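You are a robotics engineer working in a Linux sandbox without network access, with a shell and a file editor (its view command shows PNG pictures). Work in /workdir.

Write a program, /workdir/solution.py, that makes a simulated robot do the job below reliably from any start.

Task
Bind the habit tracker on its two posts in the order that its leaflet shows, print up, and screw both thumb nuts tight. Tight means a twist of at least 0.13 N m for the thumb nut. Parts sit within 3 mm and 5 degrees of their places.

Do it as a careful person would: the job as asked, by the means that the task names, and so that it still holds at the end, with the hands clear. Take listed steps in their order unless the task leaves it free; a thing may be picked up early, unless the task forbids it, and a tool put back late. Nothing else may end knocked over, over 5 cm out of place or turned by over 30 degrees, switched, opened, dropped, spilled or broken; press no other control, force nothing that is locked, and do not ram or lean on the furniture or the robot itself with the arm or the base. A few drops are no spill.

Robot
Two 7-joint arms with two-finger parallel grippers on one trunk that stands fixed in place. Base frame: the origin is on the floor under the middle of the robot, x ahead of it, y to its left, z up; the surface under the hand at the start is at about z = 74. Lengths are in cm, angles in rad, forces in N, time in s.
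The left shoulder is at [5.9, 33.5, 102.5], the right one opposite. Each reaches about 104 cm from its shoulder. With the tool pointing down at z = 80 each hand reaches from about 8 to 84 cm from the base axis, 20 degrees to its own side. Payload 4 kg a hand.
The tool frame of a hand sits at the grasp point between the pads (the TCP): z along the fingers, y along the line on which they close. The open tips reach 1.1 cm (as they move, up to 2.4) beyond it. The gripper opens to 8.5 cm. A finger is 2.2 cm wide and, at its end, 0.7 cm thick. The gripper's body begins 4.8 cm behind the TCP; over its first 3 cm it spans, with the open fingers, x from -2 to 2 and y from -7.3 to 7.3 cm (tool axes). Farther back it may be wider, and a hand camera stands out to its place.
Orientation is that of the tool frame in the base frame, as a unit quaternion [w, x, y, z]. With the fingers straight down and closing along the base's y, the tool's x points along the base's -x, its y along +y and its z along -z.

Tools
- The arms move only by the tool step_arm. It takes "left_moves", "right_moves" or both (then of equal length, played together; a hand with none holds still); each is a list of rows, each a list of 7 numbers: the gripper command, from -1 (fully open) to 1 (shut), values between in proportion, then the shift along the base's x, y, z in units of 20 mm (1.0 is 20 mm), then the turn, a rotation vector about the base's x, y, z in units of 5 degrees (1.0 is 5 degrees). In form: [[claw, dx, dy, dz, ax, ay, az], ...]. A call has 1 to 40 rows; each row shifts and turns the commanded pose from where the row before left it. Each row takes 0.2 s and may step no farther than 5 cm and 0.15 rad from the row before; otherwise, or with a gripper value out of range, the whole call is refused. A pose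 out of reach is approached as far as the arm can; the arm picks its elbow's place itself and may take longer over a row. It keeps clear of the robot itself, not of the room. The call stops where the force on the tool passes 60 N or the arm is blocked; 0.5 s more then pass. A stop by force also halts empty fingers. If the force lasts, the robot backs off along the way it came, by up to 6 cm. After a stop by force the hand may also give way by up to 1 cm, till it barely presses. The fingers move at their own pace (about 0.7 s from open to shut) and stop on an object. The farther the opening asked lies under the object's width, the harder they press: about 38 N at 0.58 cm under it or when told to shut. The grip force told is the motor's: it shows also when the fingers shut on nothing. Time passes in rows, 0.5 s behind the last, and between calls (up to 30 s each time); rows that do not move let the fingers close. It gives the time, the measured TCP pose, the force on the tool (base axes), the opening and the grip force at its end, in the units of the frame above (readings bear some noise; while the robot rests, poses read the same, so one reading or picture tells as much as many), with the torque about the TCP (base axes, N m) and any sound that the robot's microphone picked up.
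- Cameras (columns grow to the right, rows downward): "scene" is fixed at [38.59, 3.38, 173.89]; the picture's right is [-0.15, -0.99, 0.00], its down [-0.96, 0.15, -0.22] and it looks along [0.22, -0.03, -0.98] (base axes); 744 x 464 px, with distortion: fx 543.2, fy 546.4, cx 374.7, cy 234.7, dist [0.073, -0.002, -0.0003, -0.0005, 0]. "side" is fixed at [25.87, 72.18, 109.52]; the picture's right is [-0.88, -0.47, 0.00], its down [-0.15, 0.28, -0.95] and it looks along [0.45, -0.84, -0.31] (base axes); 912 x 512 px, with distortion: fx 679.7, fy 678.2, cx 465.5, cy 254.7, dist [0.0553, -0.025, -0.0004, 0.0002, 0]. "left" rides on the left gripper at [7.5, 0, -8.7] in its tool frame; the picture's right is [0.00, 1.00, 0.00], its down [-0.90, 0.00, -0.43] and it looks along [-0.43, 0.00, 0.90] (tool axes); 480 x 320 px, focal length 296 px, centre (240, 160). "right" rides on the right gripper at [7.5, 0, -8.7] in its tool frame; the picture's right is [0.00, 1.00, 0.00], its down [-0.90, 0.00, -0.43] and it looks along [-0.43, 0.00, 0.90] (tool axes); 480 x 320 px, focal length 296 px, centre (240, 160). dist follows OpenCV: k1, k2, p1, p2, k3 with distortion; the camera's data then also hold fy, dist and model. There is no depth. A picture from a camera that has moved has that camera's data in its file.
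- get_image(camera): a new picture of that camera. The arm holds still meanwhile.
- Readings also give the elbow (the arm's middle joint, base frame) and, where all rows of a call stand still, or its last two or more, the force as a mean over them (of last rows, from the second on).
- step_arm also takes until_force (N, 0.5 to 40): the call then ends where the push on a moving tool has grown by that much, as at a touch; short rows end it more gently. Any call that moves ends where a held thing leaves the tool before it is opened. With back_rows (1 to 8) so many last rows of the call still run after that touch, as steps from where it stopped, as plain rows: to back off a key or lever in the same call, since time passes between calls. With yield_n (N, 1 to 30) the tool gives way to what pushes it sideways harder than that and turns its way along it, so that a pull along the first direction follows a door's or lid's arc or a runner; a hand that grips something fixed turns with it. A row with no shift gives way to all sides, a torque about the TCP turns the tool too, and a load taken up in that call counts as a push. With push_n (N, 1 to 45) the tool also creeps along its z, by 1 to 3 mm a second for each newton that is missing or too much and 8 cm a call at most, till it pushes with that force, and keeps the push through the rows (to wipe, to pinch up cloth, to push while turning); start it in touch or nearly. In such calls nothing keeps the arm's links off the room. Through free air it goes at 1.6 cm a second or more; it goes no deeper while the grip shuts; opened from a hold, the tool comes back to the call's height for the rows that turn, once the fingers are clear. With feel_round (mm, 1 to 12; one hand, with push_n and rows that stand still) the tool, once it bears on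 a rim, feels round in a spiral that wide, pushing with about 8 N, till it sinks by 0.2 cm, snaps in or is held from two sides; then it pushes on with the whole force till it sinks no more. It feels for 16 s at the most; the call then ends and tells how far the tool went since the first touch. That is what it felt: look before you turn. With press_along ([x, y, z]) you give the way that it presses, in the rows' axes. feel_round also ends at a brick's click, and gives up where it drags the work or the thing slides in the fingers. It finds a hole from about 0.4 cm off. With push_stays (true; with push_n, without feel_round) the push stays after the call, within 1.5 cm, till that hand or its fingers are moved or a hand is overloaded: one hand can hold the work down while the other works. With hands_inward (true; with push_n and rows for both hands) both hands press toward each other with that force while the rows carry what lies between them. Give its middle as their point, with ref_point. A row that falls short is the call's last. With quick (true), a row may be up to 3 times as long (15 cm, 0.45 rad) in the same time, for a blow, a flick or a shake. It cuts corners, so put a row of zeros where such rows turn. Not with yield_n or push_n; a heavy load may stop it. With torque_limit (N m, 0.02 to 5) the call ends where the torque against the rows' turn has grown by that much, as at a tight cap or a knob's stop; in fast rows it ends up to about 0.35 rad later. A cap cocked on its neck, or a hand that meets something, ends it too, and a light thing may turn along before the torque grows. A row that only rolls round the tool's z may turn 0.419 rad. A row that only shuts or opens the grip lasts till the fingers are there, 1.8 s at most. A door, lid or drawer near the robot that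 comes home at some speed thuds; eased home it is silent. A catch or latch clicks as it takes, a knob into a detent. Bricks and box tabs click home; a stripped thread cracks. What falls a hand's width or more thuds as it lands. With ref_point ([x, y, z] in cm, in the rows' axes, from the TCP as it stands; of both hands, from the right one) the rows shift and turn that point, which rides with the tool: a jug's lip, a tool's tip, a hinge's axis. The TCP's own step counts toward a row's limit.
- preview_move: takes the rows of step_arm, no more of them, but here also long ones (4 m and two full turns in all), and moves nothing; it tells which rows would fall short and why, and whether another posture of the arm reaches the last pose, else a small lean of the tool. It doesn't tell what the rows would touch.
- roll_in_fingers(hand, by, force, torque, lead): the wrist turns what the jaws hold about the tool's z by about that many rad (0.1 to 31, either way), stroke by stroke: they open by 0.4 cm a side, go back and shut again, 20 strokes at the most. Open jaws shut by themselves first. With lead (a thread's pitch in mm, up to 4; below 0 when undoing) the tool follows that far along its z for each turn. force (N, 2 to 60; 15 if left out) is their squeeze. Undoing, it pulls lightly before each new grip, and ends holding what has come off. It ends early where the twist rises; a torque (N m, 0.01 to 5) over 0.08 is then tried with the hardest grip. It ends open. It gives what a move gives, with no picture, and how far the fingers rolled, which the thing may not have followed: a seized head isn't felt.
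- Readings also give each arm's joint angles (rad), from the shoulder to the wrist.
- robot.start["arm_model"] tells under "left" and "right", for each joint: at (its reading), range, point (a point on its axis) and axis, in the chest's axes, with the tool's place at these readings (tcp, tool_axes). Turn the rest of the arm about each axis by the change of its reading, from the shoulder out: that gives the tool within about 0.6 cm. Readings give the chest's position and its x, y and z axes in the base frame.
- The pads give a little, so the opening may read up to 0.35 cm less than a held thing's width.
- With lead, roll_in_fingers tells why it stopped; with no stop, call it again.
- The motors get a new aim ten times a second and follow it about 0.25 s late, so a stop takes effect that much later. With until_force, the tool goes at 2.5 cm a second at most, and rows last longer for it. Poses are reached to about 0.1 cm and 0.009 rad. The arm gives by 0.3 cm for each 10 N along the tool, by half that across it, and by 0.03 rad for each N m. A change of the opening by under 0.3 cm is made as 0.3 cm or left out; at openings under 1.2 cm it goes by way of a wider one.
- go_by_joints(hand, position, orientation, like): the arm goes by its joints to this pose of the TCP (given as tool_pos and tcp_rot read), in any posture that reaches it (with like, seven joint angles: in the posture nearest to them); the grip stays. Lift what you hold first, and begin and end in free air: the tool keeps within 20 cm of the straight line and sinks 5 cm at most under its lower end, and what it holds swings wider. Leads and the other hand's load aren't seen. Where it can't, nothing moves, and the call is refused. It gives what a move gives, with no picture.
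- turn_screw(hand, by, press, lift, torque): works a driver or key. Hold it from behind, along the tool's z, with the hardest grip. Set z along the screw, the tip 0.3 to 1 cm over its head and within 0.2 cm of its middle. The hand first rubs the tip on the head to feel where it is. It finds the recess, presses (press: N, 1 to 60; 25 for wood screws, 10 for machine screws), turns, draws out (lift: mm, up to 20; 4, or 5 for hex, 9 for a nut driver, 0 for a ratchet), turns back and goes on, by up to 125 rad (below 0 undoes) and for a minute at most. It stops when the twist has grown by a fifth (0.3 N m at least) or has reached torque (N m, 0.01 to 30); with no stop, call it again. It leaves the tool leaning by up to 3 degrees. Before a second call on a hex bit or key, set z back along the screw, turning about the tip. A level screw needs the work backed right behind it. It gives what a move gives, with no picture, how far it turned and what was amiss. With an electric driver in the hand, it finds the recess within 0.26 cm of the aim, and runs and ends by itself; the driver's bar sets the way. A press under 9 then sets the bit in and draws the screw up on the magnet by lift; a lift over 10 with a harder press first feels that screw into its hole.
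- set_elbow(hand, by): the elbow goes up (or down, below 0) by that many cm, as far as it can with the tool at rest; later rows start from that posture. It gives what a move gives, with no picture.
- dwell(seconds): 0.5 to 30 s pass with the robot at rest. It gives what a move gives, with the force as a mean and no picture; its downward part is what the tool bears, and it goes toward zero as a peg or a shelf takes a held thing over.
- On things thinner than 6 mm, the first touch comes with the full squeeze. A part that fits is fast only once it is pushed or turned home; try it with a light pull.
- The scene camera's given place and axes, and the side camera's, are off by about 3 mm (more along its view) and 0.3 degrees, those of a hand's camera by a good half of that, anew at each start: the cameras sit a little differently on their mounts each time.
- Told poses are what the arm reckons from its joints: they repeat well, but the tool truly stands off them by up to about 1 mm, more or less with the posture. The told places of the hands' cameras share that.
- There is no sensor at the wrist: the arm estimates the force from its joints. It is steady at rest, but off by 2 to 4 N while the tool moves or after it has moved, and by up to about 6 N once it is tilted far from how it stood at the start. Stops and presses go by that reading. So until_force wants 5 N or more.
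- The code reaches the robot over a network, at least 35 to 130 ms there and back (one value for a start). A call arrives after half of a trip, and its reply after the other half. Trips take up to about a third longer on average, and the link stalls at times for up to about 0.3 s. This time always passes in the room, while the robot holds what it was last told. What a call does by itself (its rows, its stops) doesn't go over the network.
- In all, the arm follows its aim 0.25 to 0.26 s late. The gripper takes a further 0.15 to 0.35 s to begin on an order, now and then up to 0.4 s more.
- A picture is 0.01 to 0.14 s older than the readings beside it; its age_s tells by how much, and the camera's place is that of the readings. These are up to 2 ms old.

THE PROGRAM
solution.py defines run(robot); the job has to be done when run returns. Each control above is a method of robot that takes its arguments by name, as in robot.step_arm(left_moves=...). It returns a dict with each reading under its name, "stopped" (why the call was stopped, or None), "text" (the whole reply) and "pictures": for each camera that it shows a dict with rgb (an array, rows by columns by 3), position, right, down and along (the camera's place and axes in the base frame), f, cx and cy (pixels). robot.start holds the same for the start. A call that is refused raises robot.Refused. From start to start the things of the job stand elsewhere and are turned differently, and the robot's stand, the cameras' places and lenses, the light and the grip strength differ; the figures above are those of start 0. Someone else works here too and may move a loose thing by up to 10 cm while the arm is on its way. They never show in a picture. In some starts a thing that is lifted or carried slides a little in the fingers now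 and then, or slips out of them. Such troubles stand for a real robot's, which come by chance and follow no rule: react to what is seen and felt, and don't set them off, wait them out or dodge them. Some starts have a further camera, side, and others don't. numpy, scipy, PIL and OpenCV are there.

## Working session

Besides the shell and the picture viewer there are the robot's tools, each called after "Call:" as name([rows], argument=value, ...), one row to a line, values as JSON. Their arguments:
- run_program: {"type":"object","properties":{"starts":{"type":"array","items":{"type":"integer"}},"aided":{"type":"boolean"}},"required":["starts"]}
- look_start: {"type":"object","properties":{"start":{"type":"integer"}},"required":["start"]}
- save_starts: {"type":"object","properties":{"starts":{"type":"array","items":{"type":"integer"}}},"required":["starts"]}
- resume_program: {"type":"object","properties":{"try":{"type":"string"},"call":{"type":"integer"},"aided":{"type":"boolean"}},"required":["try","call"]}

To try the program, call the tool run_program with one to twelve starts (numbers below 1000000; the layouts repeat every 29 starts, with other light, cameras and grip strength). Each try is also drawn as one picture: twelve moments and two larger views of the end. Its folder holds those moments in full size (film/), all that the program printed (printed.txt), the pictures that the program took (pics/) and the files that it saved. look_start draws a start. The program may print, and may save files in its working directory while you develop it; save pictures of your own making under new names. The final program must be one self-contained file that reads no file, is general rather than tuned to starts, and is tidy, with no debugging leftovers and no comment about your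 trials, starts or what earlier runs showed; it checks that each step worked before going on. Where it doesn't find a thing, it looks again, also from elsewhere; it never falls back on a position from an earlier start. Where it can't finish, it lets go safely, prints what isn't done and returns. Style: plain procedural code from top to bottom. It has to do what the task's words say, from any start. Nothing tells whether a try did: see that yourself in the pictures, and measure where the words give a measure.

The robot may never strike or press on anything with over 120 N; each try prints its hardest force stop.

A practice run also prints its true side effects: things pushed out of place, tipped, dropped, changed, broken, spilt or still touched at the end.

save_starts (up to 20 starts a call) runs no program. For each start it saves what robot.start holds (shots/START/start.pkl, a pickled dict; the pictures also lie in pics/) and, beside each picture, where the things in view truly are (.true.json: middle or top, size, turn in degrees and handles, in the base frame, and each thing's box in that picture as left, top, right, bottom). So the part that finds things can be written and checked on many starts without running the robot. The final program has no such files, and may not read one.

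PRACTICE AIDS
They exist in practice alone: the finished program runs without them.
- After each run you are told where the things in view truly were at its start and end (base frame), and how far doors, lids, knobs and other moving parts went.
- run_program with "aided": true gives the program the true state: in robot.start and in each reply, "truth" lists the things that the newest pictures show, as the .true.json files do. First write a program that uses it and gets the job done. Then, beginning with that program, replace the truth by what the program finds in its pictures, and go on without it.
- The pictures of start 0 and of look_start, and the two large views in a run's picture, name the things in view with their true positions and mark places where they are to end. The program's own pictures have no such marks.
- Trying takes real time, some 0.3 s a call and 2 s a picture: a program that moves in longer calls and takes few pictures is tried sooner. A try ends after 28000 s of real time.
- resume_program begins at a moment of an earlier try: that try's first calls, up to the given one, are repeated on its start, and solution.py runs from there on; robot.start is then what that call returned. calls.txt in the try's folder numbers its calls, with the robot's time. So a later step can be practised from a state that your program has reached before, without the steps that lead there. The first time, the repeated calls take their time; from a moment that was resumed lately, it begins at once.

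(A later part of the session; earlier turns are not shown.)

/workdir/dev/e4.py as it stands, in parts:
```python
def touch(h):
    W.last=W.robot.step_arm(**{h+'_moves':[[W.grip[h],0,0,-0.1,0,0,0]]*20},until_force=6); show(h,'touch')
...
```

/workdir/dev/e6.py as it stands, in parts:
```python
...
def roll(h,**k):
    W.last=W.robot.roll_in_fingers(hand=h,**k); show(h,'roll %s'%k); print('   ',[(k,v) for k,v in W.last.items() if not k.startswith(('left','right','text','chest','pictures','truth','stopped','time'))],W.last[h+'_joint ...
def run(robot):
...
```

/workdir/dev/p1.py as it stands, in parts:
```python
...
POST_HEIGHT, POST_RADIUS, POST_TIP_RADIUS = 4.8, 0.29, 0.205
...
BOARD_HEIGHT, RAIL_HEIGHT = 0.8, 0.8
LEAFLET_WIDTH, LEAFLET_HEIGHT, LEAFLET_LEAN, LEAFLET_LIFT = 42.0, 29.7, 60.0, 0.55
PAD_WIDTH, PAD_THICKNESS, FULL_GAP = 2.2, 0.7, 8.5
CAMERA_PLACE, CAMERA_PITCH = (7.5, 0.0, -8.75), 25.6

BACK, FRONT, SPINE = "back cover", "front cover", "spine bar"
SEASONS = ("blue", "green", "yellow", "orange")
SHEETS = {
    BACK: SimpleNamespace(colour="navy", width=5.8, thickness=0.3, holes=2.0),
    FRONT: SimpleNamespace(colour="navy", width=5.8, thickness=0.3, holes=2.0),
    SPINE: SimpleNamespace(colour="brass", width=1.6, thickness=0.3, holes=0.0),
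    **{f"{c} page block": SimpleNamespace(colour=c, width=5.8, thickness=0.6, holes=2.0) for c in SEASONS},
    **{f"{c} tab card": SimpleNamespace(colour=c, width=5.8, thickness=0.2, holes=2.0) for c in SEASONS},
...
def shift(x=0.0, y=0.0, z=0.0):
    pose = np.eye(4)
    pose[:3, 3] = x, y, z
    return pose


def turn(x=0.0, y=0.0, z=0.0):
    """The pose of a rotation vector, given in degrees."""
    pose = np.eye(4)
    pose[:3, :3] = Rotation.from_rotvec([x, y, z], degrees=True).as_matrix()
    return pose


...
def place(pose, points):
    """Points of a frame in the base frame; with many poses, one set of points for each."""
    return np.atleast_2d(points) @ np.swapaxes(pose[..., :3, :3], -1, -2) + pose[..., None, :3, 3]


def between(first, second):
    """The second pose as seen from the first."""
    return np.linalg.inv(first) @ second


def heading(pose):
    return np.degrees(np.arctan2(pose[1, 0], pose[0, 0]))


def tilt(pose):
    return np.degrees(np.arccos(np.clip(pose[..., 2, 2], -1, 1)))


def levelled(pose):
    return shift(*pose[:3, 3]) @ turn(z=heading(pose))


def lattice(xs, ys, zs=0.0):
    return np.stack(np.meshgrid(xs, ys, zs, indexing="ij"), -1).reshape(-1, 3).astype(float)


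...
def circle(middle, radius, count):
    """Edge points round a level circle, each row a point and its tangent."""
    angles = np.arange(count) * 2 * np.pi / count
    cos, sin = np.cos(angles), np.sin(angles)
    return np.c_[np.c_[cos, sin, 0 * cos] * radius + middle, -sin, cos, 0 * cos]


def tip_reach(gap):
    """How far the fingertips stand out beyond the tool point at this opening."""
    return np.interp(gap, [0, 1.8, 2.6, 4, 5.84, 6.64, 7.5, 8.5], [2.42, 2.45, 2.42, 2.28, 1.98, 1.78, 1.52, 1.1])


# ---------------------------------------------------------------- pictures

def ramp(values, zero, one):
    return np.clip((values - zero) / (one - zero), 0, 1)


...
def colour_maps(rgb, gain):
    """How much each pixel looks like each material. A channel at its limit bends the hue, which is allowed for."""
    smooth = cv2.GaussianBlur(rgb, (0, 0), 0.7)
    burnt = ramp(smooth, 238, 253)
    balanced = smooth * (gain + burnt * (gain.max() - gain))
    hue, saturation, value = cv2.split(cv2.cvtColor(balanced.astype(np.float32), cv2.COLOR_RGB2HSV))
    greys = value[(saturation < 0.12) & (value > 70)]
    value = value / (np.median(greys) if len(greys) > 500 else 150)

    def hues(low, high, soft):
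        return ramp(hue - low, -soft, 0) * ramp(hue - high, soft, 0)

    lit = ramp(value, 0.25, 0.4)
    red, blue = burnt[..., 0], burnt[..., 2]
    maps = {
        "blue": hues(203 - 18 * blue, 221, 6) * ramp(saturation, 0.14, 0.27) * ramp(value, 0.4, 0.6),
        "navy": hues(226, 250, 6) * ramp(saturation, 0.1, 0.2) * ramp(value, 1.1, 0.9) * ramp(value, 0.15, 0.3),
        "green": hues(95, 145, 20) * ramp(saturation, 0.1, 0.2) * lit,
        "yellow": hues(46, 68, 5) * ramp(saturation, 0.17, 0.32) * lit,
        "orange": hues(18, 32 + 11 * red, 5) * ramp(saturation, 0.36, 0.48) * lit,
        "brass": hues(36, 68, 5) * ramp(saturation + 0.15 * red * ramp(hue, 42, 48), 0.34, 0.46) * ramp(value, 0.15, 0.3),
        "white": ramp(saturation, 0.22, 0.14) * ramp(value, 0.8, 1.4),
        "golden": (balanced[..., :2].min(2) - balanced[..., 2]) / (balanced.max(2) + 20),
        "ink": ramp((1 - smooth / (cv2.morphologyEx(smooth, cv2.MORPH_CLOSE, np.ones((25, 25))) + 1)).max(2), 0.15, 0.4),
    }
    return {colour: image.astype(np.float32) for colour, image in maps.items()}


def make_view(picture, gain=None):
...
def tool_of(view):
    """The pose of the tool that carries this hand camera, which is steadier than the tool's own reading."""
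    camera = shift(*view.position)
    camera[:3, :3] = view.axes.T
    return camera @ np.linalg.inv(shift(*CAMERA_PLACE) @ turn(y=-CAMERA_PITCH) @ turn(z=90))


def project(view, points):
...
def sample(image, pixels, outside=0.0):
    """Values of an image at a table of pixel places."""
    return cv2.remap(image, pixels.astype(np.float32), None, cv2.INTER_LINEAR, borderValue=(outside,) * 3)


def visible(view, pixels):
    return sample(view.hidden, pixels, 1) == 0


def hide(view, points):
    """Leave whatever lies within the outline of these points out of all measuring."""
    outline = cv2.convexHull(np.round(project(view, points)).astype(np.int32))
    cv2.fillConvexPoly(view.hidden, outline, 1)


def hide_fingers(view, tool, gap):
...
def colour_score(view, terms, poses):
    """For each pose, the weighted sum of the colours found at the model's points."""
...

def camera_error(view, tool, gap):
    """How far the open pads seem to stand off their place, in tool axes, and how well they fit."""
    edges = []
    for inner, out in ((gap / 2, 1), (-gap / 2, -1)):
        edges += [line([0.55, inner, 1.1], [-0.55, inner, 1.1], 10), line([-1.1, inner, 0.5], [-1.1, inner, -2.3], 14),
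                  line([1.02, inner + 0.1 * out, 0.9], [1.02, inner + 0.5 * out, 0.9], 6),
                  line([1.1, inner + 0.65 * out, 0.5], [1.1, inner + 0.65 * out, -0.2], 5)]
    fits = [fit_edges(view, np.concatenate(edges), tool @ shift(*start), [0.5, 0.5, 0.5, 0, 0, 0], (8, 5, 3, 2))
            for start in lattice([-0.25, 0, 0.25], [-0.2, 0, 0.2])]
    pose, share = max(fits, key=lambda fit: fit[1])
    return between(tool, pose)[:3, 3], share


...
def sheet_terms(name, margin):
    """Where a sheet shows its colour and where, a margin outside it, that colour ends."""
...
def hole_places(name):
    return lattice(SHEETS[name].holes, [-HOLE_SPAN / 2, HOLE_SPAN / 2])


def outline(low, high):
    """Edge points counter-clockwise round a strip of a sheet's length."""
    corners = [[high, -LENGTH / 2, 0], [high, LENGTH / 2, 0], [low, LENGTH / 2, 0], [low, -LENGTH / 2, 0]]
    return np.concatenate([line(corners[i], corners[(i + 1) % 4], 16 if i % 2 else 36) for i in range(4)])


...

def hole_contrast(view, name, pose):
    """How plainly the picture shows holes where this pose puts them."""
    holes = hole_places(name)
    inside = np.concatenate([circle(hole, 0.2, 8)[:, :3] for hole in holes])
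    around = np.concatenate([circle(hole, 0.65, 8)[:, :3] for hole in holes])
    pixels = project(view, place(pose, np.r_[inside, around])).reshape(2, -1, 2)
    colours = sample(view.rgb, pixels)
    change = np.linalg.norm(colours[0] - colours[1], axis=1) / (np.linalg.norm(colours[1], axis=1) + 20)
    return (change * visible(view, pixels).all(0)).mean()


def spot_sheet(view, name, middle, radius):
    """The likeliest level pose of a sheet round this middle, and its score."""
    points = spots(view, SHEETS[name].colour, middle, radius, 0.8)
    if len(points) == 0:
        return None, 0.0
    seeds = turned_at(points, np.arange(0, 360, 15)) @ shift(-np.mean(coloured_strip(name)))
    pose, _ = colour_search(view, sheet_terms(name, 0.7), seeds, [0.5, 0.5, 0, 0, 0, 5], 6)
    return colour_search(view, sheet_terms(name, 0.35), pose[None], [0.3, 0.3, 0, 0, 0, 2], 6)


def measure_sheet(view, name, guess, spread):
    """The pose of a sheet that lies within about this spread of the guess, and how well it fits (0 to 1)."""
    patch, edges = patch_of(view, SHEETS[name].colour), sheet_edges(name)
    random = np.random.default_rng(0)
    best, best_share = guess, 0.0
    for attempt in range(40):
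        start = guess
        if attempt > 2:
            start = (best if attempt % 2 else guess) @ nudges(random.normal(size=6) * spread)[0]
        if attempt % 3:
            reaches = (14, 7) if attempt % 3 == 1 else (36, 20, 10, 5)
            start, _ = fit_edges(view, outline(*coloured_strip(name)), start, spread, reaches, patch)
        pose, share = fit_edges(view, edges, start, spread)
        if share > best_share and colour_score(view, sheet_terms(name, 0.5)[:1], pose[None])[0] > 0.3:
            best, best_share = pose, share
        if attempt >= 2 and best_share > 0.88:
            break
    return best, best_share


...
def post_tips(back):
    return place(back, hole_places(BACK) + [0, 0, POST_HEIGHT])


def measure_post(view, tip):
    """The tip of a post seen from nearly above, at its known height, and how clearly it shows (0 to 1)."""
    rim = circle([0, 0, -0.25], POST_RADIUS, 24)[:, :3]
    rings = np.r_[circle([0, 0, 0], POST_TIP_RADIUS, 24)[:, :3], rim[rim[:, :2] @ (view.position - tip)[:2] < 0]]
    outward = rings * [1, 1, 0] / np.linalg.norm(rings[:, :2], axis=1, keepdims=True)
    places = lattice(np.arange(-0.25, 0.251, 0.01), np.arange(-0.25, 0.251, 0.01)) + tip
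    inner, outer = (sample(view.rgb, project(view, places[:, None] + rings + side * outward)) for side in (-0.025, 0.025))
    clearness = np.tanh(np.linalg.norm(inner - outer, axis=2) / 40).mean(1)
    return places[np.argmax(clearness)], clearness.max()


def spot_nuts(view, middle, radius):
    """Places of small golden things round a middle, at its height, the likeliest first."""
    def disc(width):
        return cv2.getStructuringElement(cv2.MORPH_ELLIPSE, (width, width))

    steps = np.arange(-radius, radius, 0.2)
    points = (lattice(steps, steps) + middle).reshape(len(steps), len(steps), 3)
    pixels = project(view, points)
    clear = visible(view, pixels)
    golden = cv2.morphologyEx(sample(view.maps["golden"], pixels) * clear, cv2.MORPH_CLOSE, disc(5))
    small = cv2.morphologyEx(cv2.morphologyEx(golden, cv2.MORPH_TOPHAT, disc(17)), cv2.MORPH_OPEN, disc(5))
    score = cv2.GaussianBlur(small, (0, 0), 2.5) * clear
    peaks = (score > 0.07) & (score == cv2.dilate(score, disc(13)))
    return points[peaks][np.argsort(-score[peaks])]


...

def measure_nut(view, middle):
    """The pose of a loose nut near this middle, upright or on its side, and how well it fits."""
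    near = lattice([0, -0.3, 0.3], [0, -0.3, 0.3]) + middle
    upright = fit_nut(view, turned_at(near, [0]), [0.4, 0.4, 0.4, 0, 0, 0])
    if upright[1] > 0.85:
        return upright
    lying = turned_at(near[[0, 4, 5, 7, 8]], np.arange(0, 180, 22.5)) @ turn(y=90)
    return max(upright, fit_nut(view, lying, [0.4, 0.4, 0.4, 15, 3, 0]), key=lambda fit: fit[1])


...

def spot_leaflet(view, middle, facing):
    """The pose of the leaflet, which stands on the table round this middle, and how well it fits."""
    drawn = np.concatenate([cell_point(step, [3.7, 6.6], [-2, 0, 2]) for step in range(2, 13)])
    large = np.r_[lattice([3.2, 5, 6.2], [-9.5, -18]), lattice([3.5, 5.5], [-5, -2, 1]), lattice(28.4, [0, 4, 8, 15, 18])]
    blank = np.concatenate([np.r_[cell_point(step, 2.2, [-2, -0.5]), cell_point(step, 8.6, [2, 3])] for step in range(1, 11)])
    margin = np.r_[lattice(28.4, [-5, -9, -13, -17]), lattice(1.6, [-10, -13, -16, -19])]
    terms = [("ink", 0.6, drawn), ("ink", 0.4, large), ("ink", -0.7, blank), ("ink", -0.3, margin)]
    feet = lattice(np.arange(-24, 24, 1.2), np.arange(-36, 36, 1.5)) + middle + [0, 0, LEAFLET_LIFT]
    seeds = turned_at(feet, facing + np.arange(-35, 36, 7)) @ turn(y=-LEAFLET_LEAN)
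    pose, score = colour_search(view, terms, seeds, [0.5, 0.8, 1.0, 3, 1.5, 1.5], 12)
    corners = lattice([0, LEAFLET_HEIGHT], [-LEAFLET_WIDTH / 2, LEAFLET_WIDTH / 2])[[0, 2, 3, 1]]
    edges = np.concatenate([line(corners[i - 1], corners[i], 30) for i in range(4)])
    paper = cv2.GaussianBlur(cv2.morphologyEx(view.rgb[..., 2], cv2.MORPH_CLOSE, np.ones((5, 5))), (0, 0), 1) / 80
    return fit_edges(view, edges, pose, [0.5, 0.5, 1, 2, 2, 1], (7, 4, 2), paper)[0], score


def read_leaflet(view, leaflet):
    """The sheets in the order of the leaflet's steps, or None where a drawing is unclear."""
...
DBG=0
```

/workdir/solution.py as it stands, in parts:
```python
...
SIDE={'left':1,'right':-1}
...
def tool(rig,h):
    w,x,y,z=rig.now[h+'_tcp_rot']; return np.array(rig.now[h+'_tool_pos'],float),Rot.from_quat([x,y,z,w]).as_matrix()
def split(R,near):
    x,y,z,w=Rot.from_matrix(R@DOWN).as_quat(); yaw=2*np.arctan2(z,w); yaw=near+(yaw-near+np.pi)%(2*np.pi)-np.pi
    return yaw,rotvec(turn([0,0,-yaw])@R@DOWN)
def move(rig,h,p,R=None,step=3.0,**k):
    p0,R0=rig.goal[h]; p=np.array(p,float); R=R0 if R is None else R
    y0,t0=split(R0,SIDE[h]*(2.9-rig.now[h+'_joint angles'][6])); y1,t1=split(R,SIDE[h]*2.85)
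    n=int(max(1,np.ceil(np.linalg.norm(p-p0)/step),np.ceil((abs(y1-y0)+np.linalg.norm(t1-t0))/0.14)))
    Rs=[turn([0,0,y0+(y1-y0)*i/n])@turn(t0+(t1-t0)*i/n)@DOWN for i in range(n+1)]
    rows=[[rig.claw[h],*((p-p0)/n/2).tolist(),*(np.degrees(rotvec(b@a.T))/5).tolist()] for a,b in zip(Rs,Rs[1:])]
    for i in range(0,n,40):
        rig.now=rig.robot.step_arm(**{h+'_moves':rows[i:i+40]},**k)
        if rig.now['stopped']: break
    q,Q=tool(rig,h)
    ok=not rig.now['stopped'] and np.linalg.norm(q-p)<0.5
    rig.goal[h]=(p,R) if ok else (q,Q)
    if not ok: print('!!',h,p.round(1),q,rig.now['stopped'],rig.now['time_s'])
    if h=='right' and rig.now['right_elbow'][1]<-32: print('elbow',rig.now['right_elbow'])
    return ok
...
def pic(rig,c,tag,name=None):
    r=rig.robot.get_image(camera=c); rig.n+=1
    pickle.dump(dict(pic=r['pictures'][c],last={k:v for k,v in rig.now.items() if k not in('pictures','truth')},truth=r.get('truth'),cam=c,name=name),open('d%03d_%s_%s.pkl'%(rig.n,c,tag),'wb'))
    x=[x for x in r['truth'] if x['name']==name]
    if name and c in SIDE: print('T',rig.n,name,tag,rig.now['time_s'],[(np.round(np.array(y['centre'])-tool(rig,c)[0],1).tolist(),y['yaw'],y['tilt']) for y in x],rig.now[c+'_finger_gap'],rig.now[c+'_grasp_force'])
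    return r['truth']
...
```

```bash
cd /workdir/dev; python - <<'E'
s=open('p1.py').read()
import re
s=re.sub(r"        DBG and print.*\n","",s).replace("\nDBG=0\n","")
s=s.replace('''        "golden":''','''        "vivid": saturation * ramp(value, 0.15, 0.35),
        "golden":''')
s=s.replace('''def hole_contrast''','''def hole_contrast''')
s=s.replace('''BACK, FRONT, SPINE =''','''SIDE = {"left": 1, "right": -1}
TABLE_GUESS = 74.0
WRIST_LENGTH, EASY_REACH, FULL_REACH = 30.95, 70.0, 72.6
GRIP_DEPTH = 0.62
THREAD_PITCH_MM, TORQUE, LEAST_TORQUE = 1.0, 0.2, 0.16
LYING, HELD = (0.6, 0.6, 0.8, 6, 4, 4), (0.15, 0.7, 0.3, 6, 3, 1)

BACK, FRONT, SPINE =''')
open('p1.py','w').write(s)
E
cat > p2.py <<'E'


# ---------------------------------------------------------------- moving the arms

def pointing(towards, lean=0.0):
    """The tool's fingers down, turned about the vertical, then leaning about the line on which they close."""
    return turn(z=towards) @ turn(y=180 + lean)


def reported_pose(rig, hand):
    w, x, y, z = rig.now[hand + "_tcp_rot"]
    pose = shift(*(np.array(rig.now[hand + "_tool_pos"]) - rig.reading_error[hand]))
    pose[:3, :3] = Rotation.from_quat([x, y, z, w]).as_matrix()
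    return pose


def roll_and_lean(pose, near):
    """A tool pose's turn about the vertical, within half a turn of `near`, and its lean as a rotation vector."""
    upright = pose @ turn(y=180)
    _, _, z, w = Rotation.from_matrix(upright[:3, :3]).as_quat()
    roll = near + (np.degrees(2 * np.arctan2(z, w)) - near + 180) % 360 - 180
    return np.r_[roll, Rotation.from_matrix((turn(z=-roll) @ upright)[:3, :3]).as_rotvec(degrees=True)]


def strain(rig, hand, *poses):
    """How near these poses come to the arm's limits: 0 when they are easy, infinite when out of reach."""
    total = 0.0
    for pose in poses:
        span = np.linalg.norm(place(pose, [0, 0, -WRIST_LENGTH])[0] - rig.shoulder[hand])
        roll = SIDE[hand] * roll_and_lean(pose, 163 * SIDE[hand])[0]
        if not (30 < span < FULL_REACH and -1 < roll < 305):
            return np.inf
        total += max(span - EASY_REACH, 0) ** 2
    return total


def move(rig, hand, pose, pace=3.0, **options):
    """Go straight to a pose, by `pace` cm a row. Gives whether the tool got there."""
    start = rig.goal[hand]
    first = roll_and_lean(start, SIDE[hand] * (166 - np.degrees(rig.now[hand + "_joint angles"][6])))
    change = roll_and_lean(pose, SIDE[hand] * 163) - first
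    way = pose[:3, 3] - start[:3, 3]
    count = int(np.ceil(max(np.linalg.norm(way) / pace, (abs(change[0]) + np.linalg.norm(change[1:])) / 8, 1)))
    turns = [turn(z=angles[0]) @ turn(*angles[1:]) for angles in first + np.outer(np.arange(count + 1) / count, change)]
    rows = [[rig.claw[hand], *(way / count / 2).tolist(),
             *(Rotation.from_matrix((after @ before.T)[:3, :3]).as_rotvec(degrees=True) / 5).tolist()]
            for before, after in zip(turns, turns[1:])]
    for index in range(0, count, 40):
        rig.now = rig.robot.step_arm(**{hand + "_moves": rows[index:index + 40]}, **options)
        if rig.now["stopped"]:
            break
    reached = reported_pose(rig, hand)
    arrived = not rig.now["stopped"] and np.linalg.norm((reached - pose)[:3, 3]) < 0.6
    rig.goal[hand] = pose if arrived else reached
    return arrived


def feel_to(rig, hand, pose, pace=0.15):
    """Go slowly to a pose and stop at a touch. Gives whether the way was free."""
    return move(rig, hand, pose, pace, until_force=7)


def rise(rig, hand, by, pace=1.5):
    return move(rig, hand, shift(z=by) @ rig.goal[hand], pace)


def grip(rig, hand, gap):
    rig.claw[hand] = float(np.clip(1 - 2 * gap / FULL_GAP, -1, 1))
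    rig.now = rig.robot.step_arm(**{hand + "_moves": [[rig.claw[hand], 0, 0, 0, 0, 0, 0]]})
    return rig.now[hand + "_finger_gap"]


def holds(rig, hand, width):
    return abs(rig.now[hand + "_finger_gap"] - width + 0.1) < 0.4 and rig.now[hand + "_grasp_force"] > 5


def travel(rig, hand, pose):
    """Go to a pose by way of a height at which the fingers and their load clear the posts."""
    ceiling = rig.board + POST_HEIGHT + 4.0
    if rig.goal[hand][2, 3] < ceiling - 0.3 and not rise(rig, hand, ceiling - rig.goal[hand][2, 3]):
        return False
    if not move(rig, hand, shift(z=max(ceiling - pose[2, 3], 0)) @ pose):
        return False
    return pose[2, 3] >= ceiling or move(rig, hand, pose, 0.5, until_force=10)


def raise_elbow(rig, hand):
    """A high elbow stays inside the shoulder's line, away from whatever stands beside the robot."""
    if SIDE[hand] * (rig.now[hand + "_elbow"][1] - rig.shoulder[hand][1]) > -2:
        rig.now = rig.robot.set_elbow(hand=hand, by=8)
        rig.goal[hand] = reported_pose(rig, hand)


def park(rig, hand):
    """Draw a hand back, out of the other's way and of the scene camera's sight."""
    rest = shift(34, 27 * SIDE[hand] + 6, TABLE_GUESS + 21) @ pointing(90 * SIDE[hand])
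    if np.linalg.norm((rig.goal[hand] - rest)[:3, 3]) > 2 and not (travel(rig, hand, rest) or travel(rig, hand, rest)):
        raise RuntimeError(f"the {hand} arm can't draw back")


def take_turn(rig, hand):
    for other in SIDE:
        if other != hand:
            park(rig, other)


def room(rig, pose, gap):
    """The least distance of the hand from the stack, the leaflet and the board."""
    tip = tip_reach(gap)
    pads = lattice([-1.1, 1.1], [-gap / 2 - 0.7, gap / 2 + 0.7], [tip, tip - 1])
    body = np.r_[lattice([-1.0, 1.0], [-gap / 2 - 1.7, -gap / 2, gap / 2, gap / 2 + 1.7], [tip - 1.8, tip - 2.8]),
                 lattice([-1.8, 0, 1.8], np.linspace(-1, 1, 7) * (gap / 2 + 3.0), tip - 3.8),
                 lattice([-2, 0, 2], np.linspace(-7.3, 7.3, 9), [-4.8, -7.8]),
                 lattice([-4.5, 0, 4.5], [-4.5, 0, 4.5], [-9, -13, -18, -24, -31]),
                 lattice([5.5, 7.5, 9.5], [-2.3, 0, 2.3], [-7, -11])]
    points = place(pose, np.r_[body, pads])
    least = points[:len(body), 2].min() - rig.board - 0.3
    boxes = []
    if BACK in rig.seen:
        stack = rig.seen[BACK]
        boxes.append((stack, [-3.0, -8.4, -2], [3.0, 7.5, rig.stacked]))
        boxes += [(shift(*top), [-0.9, -0.9, -POST_HEIGHT], [0.9, 0.9, 0.8]) for top in post_tips(stack)]
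    if rig.leaflet is not None:
        boxes.append((rig.leaflet, [-1, -LEAFLET_WIDTH / 2, -20], [LEAFLET_HEIGHT, LEAFLET_WIDTH / 2, 0.3]))
    for frame, low, high in boxes:
        local = place(np.linalg.inv(frame), points)
        beyond = np.maximum(np.array(low) - local, local - high)
        least = min(least, (np.linalg.norm(np.maximum(beyond, 0), axis=1) + np.minimum(beyond.max(1), 0)).min())
    return least


def clutter(view, middle, pose, gap):
    """How much of the ground under the fingers differs from the ground round a middle (0 to 1)."""
    around = project(view, middle + np.concatenate([circle([0, 0, 0], r, 30)[:, :3] for r in (2.5, 4, 5.5)]))[None]
    grounds = sample(view.maps["vivid"], around)[visible(view, around)]
    ground = np.percentile(grounds, 30) if len(grounds) else 0.0
    aside = gap / 2 + np.array([0, 0.3, 0.6, 0.9])
    feet = place(pose, lattice(np.linspace(-1.3, 1.3, 9), np.r_[-aside, aside], tip_reach(gap)))
    pixels = project(view, feet)[None]
    return np.where(visible(view, pixels), ramp(abs(sample(view.maps["vivid"], pixels) - ground), 0.1, 0.2), 0.1).mean()


# ---------------------------------------------------------------- looking

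def look(rig, camera):
    """A new view, with the fingers and the leaflet's pictures left out."""
    view = make_view(rig.robot.get_image(camera=camera)["pictures"][camera], rig.gain.get(camera))
    if camera in SIDE:
        view.tool = rig.goal[camera] = tool_of(view)
        rig.reading_error[camera] = np.array(rig.now[camera + "_tool_pos"]) - view.tool[:3, 3]
        view.position = view.position - view.tool[:3, :3] @ rig.camera_error.get(camera, np.zeros(3))
        hide_fingers(view, view.tool, rig.now[camera + "_finger_gap"])
    if rig.leaflet is not None:
        sheet = place(rig.leaflet, lattice(np.linspace(0, LEAFLET_HEIGHT, 12), np.linspace(-1, 1, 12) * LEAFLET_WIDTH / 2))
        sheet = sheet[(sheet - view.position) @ view.axes[2] > 3]
        if len(sheet):
            hide(view, sheet)
    return view


def look_at(rig, target, distance, hands=tuple(SIDE), towards=90.0, aside=0.0):
    """Bring a hand camera over a target and look. Gives the hand and the view, or two Nones."""
    options = []
    for hand in hands:
        for roll in np.arange(0, 360, 22.5):
            for lean in (0, 15, 30, 45):
                offset = np.array(CAMERA_PLACE) + [-0.27 * distance, aside, 0.96 * distance]
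                pose = shift(*target) @ pointing(SIDE[hand] * (towards + roll), lean) @ shift(*-offset)
                cost = (strain(rig, hand, pose) + lean / 5 + min(roll, 360 - roll) / 8
                        - 0.2 * SIDE[hand] * target[1])
                options.append((cost, hand, pose))
    for cost, hand, pose in sorted(options, key=lambda option: option[0]):
        if np.isfinite(cost) and room(rig, pose, FULL_GAP) > 1.5:
            take_turn(rig, hand)
            if rig.claw[hand] > -1:
                rise(rig, hand, 2.0)
                grip(rig, hand, FULL_GAP)
            return (hand, look(rig, hand)) if travel(rig, hand, pose) else (None, None)
    return None, None


def overviews(rig):
    """Views of the whole table, one after the other: from the fixed cameras, then from the hands."""
    for hand in SIDE:
        park(rig, hand)
    for camera in ("scene", "side"):
        if camera in rig.robot.start["pictures"]:
            yield look(rig, camera)
    middle = rig.seen[BACK][:3, 3] if BACK in rig.seen else np.array([60.0, 0.0, rig.board])
    for y in (0, -22, -42, 22, 42):
        for x in (-12, 8):
            _, view = look_at(rig, middle + [x, y, 0], 34)
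            if view is not None:
                yield view
E
cat > p3.py <<'E'


# ---------------------------------------------------------------- getting to know the workplace

def survey(rig):
    """Note roughly where the sheets lie, as far as the first overview that shows the back cover has them."""
    for view in overviews(rig):
        found = {}
        for name in sorted(SHEETS, key=lambda name: (name == SPINE, name == BACK)):
            pose, score = spot_sheet(view, name, np.array([65.0, 0.0, rig.board + 0.8]), 48)
            if score > 0.55:
                found[name] = pose
                hide(view, place(pose, outline(-SHEETS[name].width / 2, SHEETS[name].width / 2)[:, :3]))
        if BACK in found and inspect_back(rig, found.pop(BACK)):
            rig.seen.update({name: facing_like(pose, rig.seen[BACK]) for name, pose in found.items()})
            return
    raise RuntimeError("the back cover with its posts was not found")


def facing_like(pose, other):
    """The pose, or the same turned end for end, whichever is nearer to the other's heading."""
    return pose if pose[:3, 0] @ other[:3, 0] > 0 else pose @ turn(z=180)


def calibrate(rig, hand, view):
    """Learn a hand camera's colour cast from the board and its true place from its own fingertips."""
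    view.hidden[:] = 0
    error, share = camera_error(view, view.tool, rig.now[hand + "_finger_gap"])
    if share > 0.75:
        rig.gain[hand], rig.camera_error[hand] = view.gain, error
    return share > 0.75


def inspect_back(rig, guess):
    """Measure the back cover with each hand, held as it will be over the posts. Gives whether that worked."""
    guess = facing_like(guess, np.eye(4))
    for hand in SIDE:
        for distance in (22, 25, 28):
            if hand not in rig.camera_error:
                _, view = look_at(rig, guess[:3, 3], distance, [hand], 90 + SIDE[hand] * heading(guess))
                if view is not None:
                    calibrate(rig, hand, view)
        if hand not in rig.camera_error:
            return False
        poses = []
        for height in (10.0, 6.5, 5.8):
            holds_over = [levelled(facing_like(guess, np.eye(4))) @ shift(z=height) @ grip_pose(FRONT, hand, lean)
                          for lean in (0, 15, 25)]
            over = min(holds_over, key=lambda pose: strain(rig, hand, pose) + tilt(pose @ turn(y=180)) / 4)
            take_turn(rig, hand)
            if not travel(rig, hand, over):
                return False
            view = look(rig, hand)
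            guess, share = measure_sheet(view, BACK, levelled(guess), (0.8, 0.8, 0.8, 0, 0, 3))
            if share < 0.6:
                return False
            poses.append(guess)
        guess = max((guess, guess @ turn(z=180)), key=lambda pose: sum(measure_post(view, top)[1] for top in post_tips(pose)))
        rig.back[hand] = (facing_like(poses[-2], guess) + guess) / 2
    rig.seen[BACK] = guess
    rig.board = np.mean([back[2, 3] for back in rig.back.values()]) - SHEETS[BACK].thickness
    return True


def learn_order(rig):
    """Find the leaflet behind the board, from above anything that stands there, and read its steps."""
    stack, table = rig.seen[BACK][:3, 3], rig.board - BOARD_HEIGHT
    for hand, facing, back_off, pitch in (("left", 0, 10, 42), ("left", 0, 16, 46), ("right", 0, 10, 42),
                                          ("left", 30, 10, 42), ("right", -30, 10, 42),
                                          ("left", 60, 10, 42), ("right", -60, 10, 42)):
        frame = shift(stack[0], stack[1] + 4 * SIDE[hand], table) @ turn(z=facing)
        take_turn(rig, hand)
        if not (travel(rig, hand, frame @ shift(-back_off - 8, 0, 34) @ pointing(0, -15))
                and move(rig, hand, frame @ shift(-back_off, 0, 40) @ pointing(0, -pitch))):
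            continue
        view = look(rig, hand)
        leaflet, score = spot_leaflet(view, place(frame, [22, 0, 0])[0], facing)
        order = read_leaflet(view, leaflet) if score > 0.7 else None
        move(rig, hand, frame @ shift(-back_off - 8, 0, 26) @ pointing(45 * SIDE[hand]))
        if order:
            rig.leaflet = leaflet
            return order
    raise RuntimeError("the leaflet could not be read")


# ---------------------------------------------------------------- stacking the sheets

def grip_pose(name, hand, lean, along=0.4):
    """The tool's pose in a sheet's frame when the pads hold its long edges; `along` goes toward the camera."""
    depth = SHEETS[name].thickness + GRIP_DEPTH - PAD_WIDTH / 2 * np.sin(np.radians(abs(lean)))
    return (shift(0, -SIDE[hand] * along, -depth) @ pointing(90 * SIDE[hand], lean)
            @ shift(z=-tip_reach(SHEETS[name].width)))


def seat(rig, hand, name, height):
    """The pose of a sheet on the posts with its underside this high over the back cover."""
    sheet = SHEETS[name]
    return rig.back[hand] @ shift(SHEETS[BACK].holes - sheet.holes, 0, height + sheet.thickness)


def is_stacked(rig, hand, name, pose):
    wanted = seat(rig, hand, name, rig.stacked)
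    off = place(pose, hole_places(name)) - place(wanted, hole_places(name))
    return np.linalg.norm(off[:, :2], axis=1).max() < 0.4 and abs(off[:, 2]).max() < 0.5


def plan_sheet(rig, name, pose, view=None, tried=()):
    """The best hand and grip for taking a sheet from this pose to the posts."""
    options = []
    for hand in SIDE:
        for lean in (0, 15, 25, -15):
            for along in (0.4, 1.3, -0.6, 2.4, -1.4, 3.6) if view else (0.4,):
                hold = grip_pose(name, hand, lean, along)
                tool = pose @ hold
                cost = strain(rig, hand, tool, shift(z=6) @ tool, seat(rig, hand, name, POST_HEIGHT + 1.5) @ hold) / 2
                if np.isfinite(cost):
                    cost += abs(lean) / 4 + abs(along - 0.4) - 0.3 * SIDE[hand] * (pose - rig.seen[BACK])[1, 3]
                    cost += 2 * sum(np.allclose(hold, earlier) for earlier in tried)
                    if view:
                        gap = SHEETS[name].width + 0.8
                        cost += 15 * clutter(view, pose[:3, 3], tool, gap) + 15 * max(0.5 - room(rig, tool, gap), 0)
                    options.append((cost, hand, hold))
    return min(options, key=lambda option: option[0])[1:] if options else (None, None)


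def inspect_sheet(rig, name, guess):
    """Look for a sheet from above a guess. Gives the hand that looked, its view and the pose, or three Nones."""
    for distance, quarter in ((25, 0), (30, 90)):
        hand, _ = plan_sheet(rig, name, levelled(guess))
        hands = [hand] if hand else list(SIDE)
        hand, view = look_at(rig, guess[:3, 3], distance, hands, 90 + SIDE[hands[0]] * heading(guess) + quarter)
        if view is None:
            continue
        fits = []
        for height in (guess[2, 3], rig.board + 1.0, rig.board + 3.0, rig.board + 5.0):
            rough, score = spot_sheet(view, name, np.r_[guess[:2, 3], height], 12)
            if score > 0.3:
                rough = rough if "block" in name or name == FRONT else facing_like(rough, guess)
                for start in (rough, rough @ turn(z=180)) if "tab" in name else (rough,):
                    pose, share = measure_sheet(view, name, start, LYING)
                    if colour_score(view, sheet_terms(name, 0.4), pose[None])[0] > 0.45:
                        fits.append((share + hole_contrast(view, name, pose) / 4, share, pose))
                    if share > 0.88 and hole_contrast(view, name, pose) > 0.2:
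                        break
            if fits and max(fit[1] for fit in fits) > 0.88:
                break
        if fits:
            _, share, pose = max(fits, key=lambda fit: fit[0])
            if share > 0.62:
                return hand, view, facing_like(pose, rig.seen[BACK]) if name == SPINE else pose
            guess = pose
    return None, None, None


def find_sheet(rig, name):
    """A close view of a sheet: where it was last seen, or else wherever an overview shows it."""
    if name in rig.seen:
        hand, view, pose = inspect_sheet(rig, name, rig.seen[name])
        if pose is not None:
            return hand, view, pose
    for overview in overviews(rig):
        guess, score = spot_sheet(overview, name, np.r_[rig.seen[BACK][:2, 3], rig.board + 1.0], 48)
        if score > 0.45:
            hand, view, pose = inspect_sheet(rig, name, facing_like(guess, rig.seen[BACK]))
            if pose is not None:
                return hand, view, pose
    raise RuntimeError(f"the {name} was not found")


def settled(pose):
    return levelled(pose) if tilt(pose) < 3 else pose


def pick_sheet(rig, name, pose, hand, hold):
    """Take a sheet by its long edges, after a last look from just above it. Gives whether it is held."""
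    width = SHEETS[name].width
    take_turn(rig, hand)
    if not travel(rig, hand, shift(z=4) @ settled(pose) @ hold):
        return False
    fresh, share = measure_sheet(look(rig, hand), name, pose, LYING)
    if share < 0.55 or np.linalg.norm((fresh - pose)[:3, 3]) > 1.5:
        return False
    rig.seen[name] = fresh
    tool = settled(fresh) @ hold
    grip(rig, hand, width + 0.9)
    if not feel_to(rig, hand, tool @ shift(z=-1.5), 0.5):
        return False
    if not feel_to(rig, hand, tool):
        short = between(rig.goal[hand], tool)[2, 3]
        if short > GRIP_DEPTH + SHEETS[name].thickness:
            return False
        move(rig, hand, rig.goal[hand] @ shift(z=-0.25))
    grip(rig, hand, width - 0.8)
    rig.load = (hand, width)
    return holds(rig, hand, width)


def measure_hold(rig, hand, name, hold):
    """The tool's pose in the held sheet's frame as the hand camera shows it, or None if the sheet is gone."""
    if not holds(rig, hand, SHEETS[name].width):
        return None
    view = look(rig, hand)
    pose, share = measure_sheet(view, name, view.tool @ np.linalg.inv(hold), HELD)
    return between(pose, view.tool) if share > 0.55 else hold


def thread_sheet(rig, hand, name, hold):
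    """Carry a held sheet over the posts and lower it onto them. Gives whether it is on both."""
    over = seat(rig, hand, name, POST_HEIGHT + 1.6)
    if not rise(rig, hand, max((over @ hold - rig.goal[hand])[2, 3], 2.0)):
        return False
    for x, y, twist in ((0, 0, 0), (0, 0, 0), (0, 0, 0), (0.13, 0, 0), (-0.13, 0, 0), (0, 0.13, 0), (0, -0.13, 0),
                        (0, 0, 1.3), (0, 0, -1.3)):
        hold = measure_hold(rig, hand, name, hold)
        if hold is None or not move(rig, hand, over @ hold):
            return False
        earlier, hold = hold, measure_hold(rig, hand, name, hold)
        if hold is None:
            return False
        if np.linalg.norm((hold - earlier)[:3, 3]) > 0.5:
            continue
        aim = shift(x, y) @ turn(z=twist) @ hold
        if not feel_to(rig, hand, seat(rig, hand, name, POST_HEIGHT + 0.4) @ aim, 0.5):
            rise(rig, hand, 1.0)
            continue
        if feel_to(rig, hand, seat(rig, hand, name, POST_HEIGHT - 0.7) @ aim, 0.1):
            tips = place(aim, lattice([-1.1, 1.1], 0, tip_reach(SHEETS[name].width)))
            below = max(-tips[:, 2].min() - SHEETS[name].thickness, 0.0)
            feel_to(rig, hand, seat(rig, hand, name, min(rig.stacked + below + 0.25, POST_HEIGHT - 0.7)) @ aim, 0.35)
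            return True
        if not holds(rig, hand, SHEETS[name].width):
            return False
        rise(rig, hand, 1.5)
    return False


def let_go(rig):
    """Open the hand that has a load, after lowering it till it touches, and lift the hand clear."""
    if rig.load is not None:
        hand, width = rig.load
        if holds(rig, hand, width):
            feel_to(rig, hand, shift(z=rig.board - BOARD_HEIGHT - rig.goal[hand][2, 3]) @ rig.goal[hand], 0.3)
            rise(rig, hand, 0.2)
        release(rig)


def release(rig):
    hand, width = rig.load
    grip(rig, hand, width + 1.0)
    rig.load = None
    rise(rig, hand, max(rig.board + POST_HEIGHT + 4.2 - rig.goal[hand][2, 3], 1.5))
    grip(rig, hand, FULL_GAP)


def stack_sheet(rig, name):
    tried = []
    for _ in range(10):
        hand, view, pose = find_sheet(rig, name)
        rig.seen[name] = pose
        if is_stacked(rig, hand, name, pose):
            break
        hand, hold = plan_sheet(rig, name, settled(pose), view, tried)
        if hand is None:
            raise RuntimeError(f"the {name} lies out of reach")
        tried.append(hold)
        picked = pick_sheet(rig, name, pose, hand, hold)
        if picked and thread_sheet(rig, hand, name, hold):
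            release(rig)
            rig.seen[name], share = measure_sheet(look(rig, hand), name, seat(rig, hand, name, rig.stacked), HELD)
            if share > 0.6 and is_stacked(rig, hand, name, rig.seen[name]):
                break
        elif picked:
            if holds(rig, hand, SHEETS[name].width):
                travel(rig, hand, shift(z=5) @ levelled(pose) @ hold)
            under = levelled(rig.goal[hand] @ np.linalg.inv(hold))
            rig.seen[name] = shift(z=rig.board + 1.0 - under[2, 3]) @ under
        let_go(rig)
    else:
        raise RuntimeError(f"the {name} would not go onto the posts")
    rig.stacked += SHEETS[name].thickness
E
cat > p4.py <<'E'


# ---------------------------------------------------------------- the job

def run(robot):
    start = robot.start
    chest, axes = np.array(start["chest position"]), np.array(start["chest axes"])
    rig = SimpleNamespace(
        robot=robot, now=start, goal={}, claw={hand: -1.0 for hand in SIDE}, load=None,
        shoulder={hand: chest + start["arm_model"][hand]["point"][1] @ axes for hand in SIDE},
        reading_error={hand: np.zeros(3) for hand in SIDE}, camera_error={}, gain={},
        board=TABLE_GUESS + BOARD_HEIGHT, leaflet=None, back={}, seen={}, stacked=0.0)
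    to_do = ["stack the sheets", "tighten the thumb nuts"]
    try:
        for hand in SIDE:
            rig.goal[hand] = reported_pose(rig, hand)
            raise_elbow(rig, hand)
        survey(rig)
        order = learn_order(rig)
        to_do[:1] = [f"stack the {name}" for name in order]
        for name in order:
            stack_sheet(rig, name)
            to_do.pop(0)
        print("The habit tracker is bound and both thumb nuts are tight.")
    except (RuntimeError, robot.Refused) as trouble:
        print(f"Stopped: {trouble}. Not done: {', '.join(to_do)}.")
    try:
        let_go(rig)
        for hand in SIDE:
            park(rig, hand)
    except (RuntimeError, robot.Refused) as trouble:
        print(f"The hands could not be drawn back: {trouble}.")
E
cat > hooks.py <<'E'


# ======== practice-only logging
import sys as _sys, pickle as _pickle, traceback as _tb
_S = SimpleNamespace(n=0, rig=None, truth=None, calls=0)
def _p(T): return '(%.2f %.2f %.2f h%.1f t%.1f)' % (*T[:3, 3], heading(T), min(tilt(T), 180 - tilt(T)))
def _f(x):
    if isinstance(x, np.ndarray) and x.shape == (4, 4): return _p(x)
    if isinstance(x, np.ndarray): return str(np.round(x, 2).tolist())[:90]
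    if isinstance(x, (float, np.floating)): return '%.2f' % x
    if isinstance(x, (tuple, list)): return '[' + ' '.join(_f(y) for y in x[:10]) + ']'
    if isinstance(x, SimpleNamespace): return '_'
    return str(x)
def _log(*a): print('%6.1f c%d' % (_S.rig.now['time_s'] if _S.rig else 0, _S.calls), *a, file=_S.file)
def _wrap(name, before=False):
    if name not in globals(): return
    fn = globals()[name]
    def g(*a, **k):
        if a and isinstance(a[0], SimpleNamespace) and hasattr(a[0], 'robot'): _S.rig = a[0]
        if before: _log('>>', name, *[_f(x) for x in a[1:]])
        r = fn(*a, **k)
        if name == 'move':
            h = a[1]; now = a[0].now
            if not r: _log('!! move', h, 'to', _p(a[2]), 'at', _p(a[0].goal[h]), now['stopped'], now[h + '_force'], 'gap', now[h + '_finger_gap'], 'elbow', now[h + '_elbow'])
            if now['right_elbow'][1] < -32.5 and h == 'right': _log('elbow', now['right_elbow'])
            return r
        _log('  ', name, *([] if before else [_f(x) for x in a[1:3]]), '->', _f(r))
        return r
    globals()[name] = g
for _n in ('stack_sheet', 'fasten_nut', 'pick_sheet', 'thread_sheet', 'inspect_sheet', 'inspect_back', 'learn_order', 'inspect_nut', 'pick_nut', 'seat_nut', 'tighten', 'stand_up', 'shove_sheet'): _wrap(_n, True)
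for _n in ('move', 'measure_sheet', 'camera_error', 'spot_leaflet', 'spot_sheet', 'plan_sheet', 'is_stacked', 'measure_nut', 'measure_post', 'plan_nut', 'nut_on_post', 'measure_nut_hold', 'grip', 'raise_elbow', 'spot_nuts'): _wrap(_n)
_look = look
def look(rig, camera):
    v = _look(rig, camera); _S.n += 1
    _pickle.dump(dict(rgb=v.rgb.astype(np.uint8), truth=_S.truth, view={k: x for k, x in vars(v).items() if k not in ('rgb', 'maps', 'hidden')}, hidden=np.packbits(v.hidden), cam=camera,
                      now={k: x for k, x in rig.now.items() if k not in ('pictures', 'truth')}, state={k: x for k, x in vars(rig).items() if k not in ('robot', 'now')}), open('v%03d_%s.pkl' % (_S.n, camera), 'wb'))
    _log('   look', _S.n, camera, _p(v.tool) if camera in SIDE else '')
    return v
class _R:
    def __init__(s, r): s._r = r
    def __getattr__(s, n):
        x = getattr(s._r, n)
        if n in ('start', 'Refused') or not callable(x): return x
        def g(*a, **k):
            _S.calls += 1
            r = x(*a, **k)
            if n == 'get_image': _S.truth = r.get('truth')
            if n == 'roll_in_fingers' or 'feel_round' in k or 'torque_limit' in k: _log('  ', n, {a: b for a, b in k.items() if 'moves' not in a}, r['stopped'], r['text'][:330].replace('\n', ' | '))
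            elif any(w in r.get('text', '') for w in ('thud', 'crack', 'click')): _log('!! sound', [l for l in r['text'].split('\n') if any(w in l for w in ('thud', 'crack', 'click'))])
            return r
        return g
_run = run
def run(robot):
    _S.file = open('log.txt', 'w', buffering=1)
    try: globals().get('_test', _run)(_R(robot))
    except Exception: _tb.print_exc(file=_S.file); print('EXCEPTION', _tb.format_exc()[-600:])
    _log('end')
E
cat > build.sh <<'E'
#!/bin/sh
cd /workdir/dev; cat p1.py p2.py p3.py $( [ -f p3b.py ] && echo p3b.py ) p4.py > core.py
if [ "$1" = final ]; then cp core.py ../solution.py; else cat core.py hooks.py $1 > ../solution.py; fi
python -c "import ast;ast.parse(open('/workdir/solution.py').read())" && wc -l core.py
E
chmod +x build.sh; ./build.sh
```

```text
1056 core.py
```

Call:
run_program(starts=[0], aided=true)

```text
start 0: the program ran to its end; ended at 416 s after 292 calls; force stops 0; side effects: none; picture: runs/012_start0/film.png
truly, at the start (base frame, cm): blue page block middle [67.8, 18.6, 75.9], turned -90.0 degrees; blue tab card middle [59.0, -23.8, 75.7], turned -90.0 degrees; orange page block middle [50.2, 18.6, 75.9], turned -90.0 degrees; orange tab card middle [76.6, -23.8, 75.7], turned -90.0 degrees; yellow page block middle [76.6, 18.6, 75.9], turned -90.0 degrees; yellow tab card middle [50.2, -23.8, 75.7], turned -90.0 degrees; green page block middle [59.0, 18.6, 75.9], turned -90.0 degrees; green tab card middle [67.8, -23.8, 75.7], turned -90.0 degrees; starry front cover middle [50.9, -2.4, 75.7], turned -90.0 degrees; spine bar middle [58.4, -2.4, 75.7], turned -90.0 degrees; thumb nut middle [74.9, -1.2, 75.4], turned 89.0 degrees; thumb nut middle [73.7, -5.9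, 75.4], turned -80.0 degrees; binding project board middle [63.4, -2.4, 74.8], turned -90.0 degrees; tracker back cover middle [67.9, -2.4, 77.3], turned -90.0 degrees
truly, at the end (base frame, cm): blue page block middle [67.9, -2.4, 75.4], turned -90.0 degrees; blue tab card middle [67.9, -2.9, 75.8], turned -90.0 degrees; orange page block middle [67.9, -2.4, 76.2], turned -90.0 degrees; orange tab card middle [67.8, -2.7, 76.6], turned -90.0 degrees; yellow page block middle [67.9, -2.5, 76.9], turned -90.0 degrees; yellow tab card middle [67.9, -2.8, 77.3], turned -90.0 degrees; green page block middle [67.9, -2.4, 77.7], turned -90.0 degrees; green tab card middle [67.8, -2.8, 78.1], turned -90.0 degrees; starry front cover middle [67.9, -2.3, 78.4], turned -90.0 degrees; spine bar middle [69.9, -2.3, 78.7], turned -90.0 degrees; thumb nut middle [74.9, -1.2, 75.4], turned 89.0 degrees; thumb nut middle [73.7, -5.9, 75.4], turned -80.0 degrees; binding project board middle [63.4, -2.4, 74.8], turned -90.0 degrees; tracker back cover middle [67.9, -2.4, 77.3], turned -90.0 degrees
The habit tracker is bound and both thumb nuts are tight.
```

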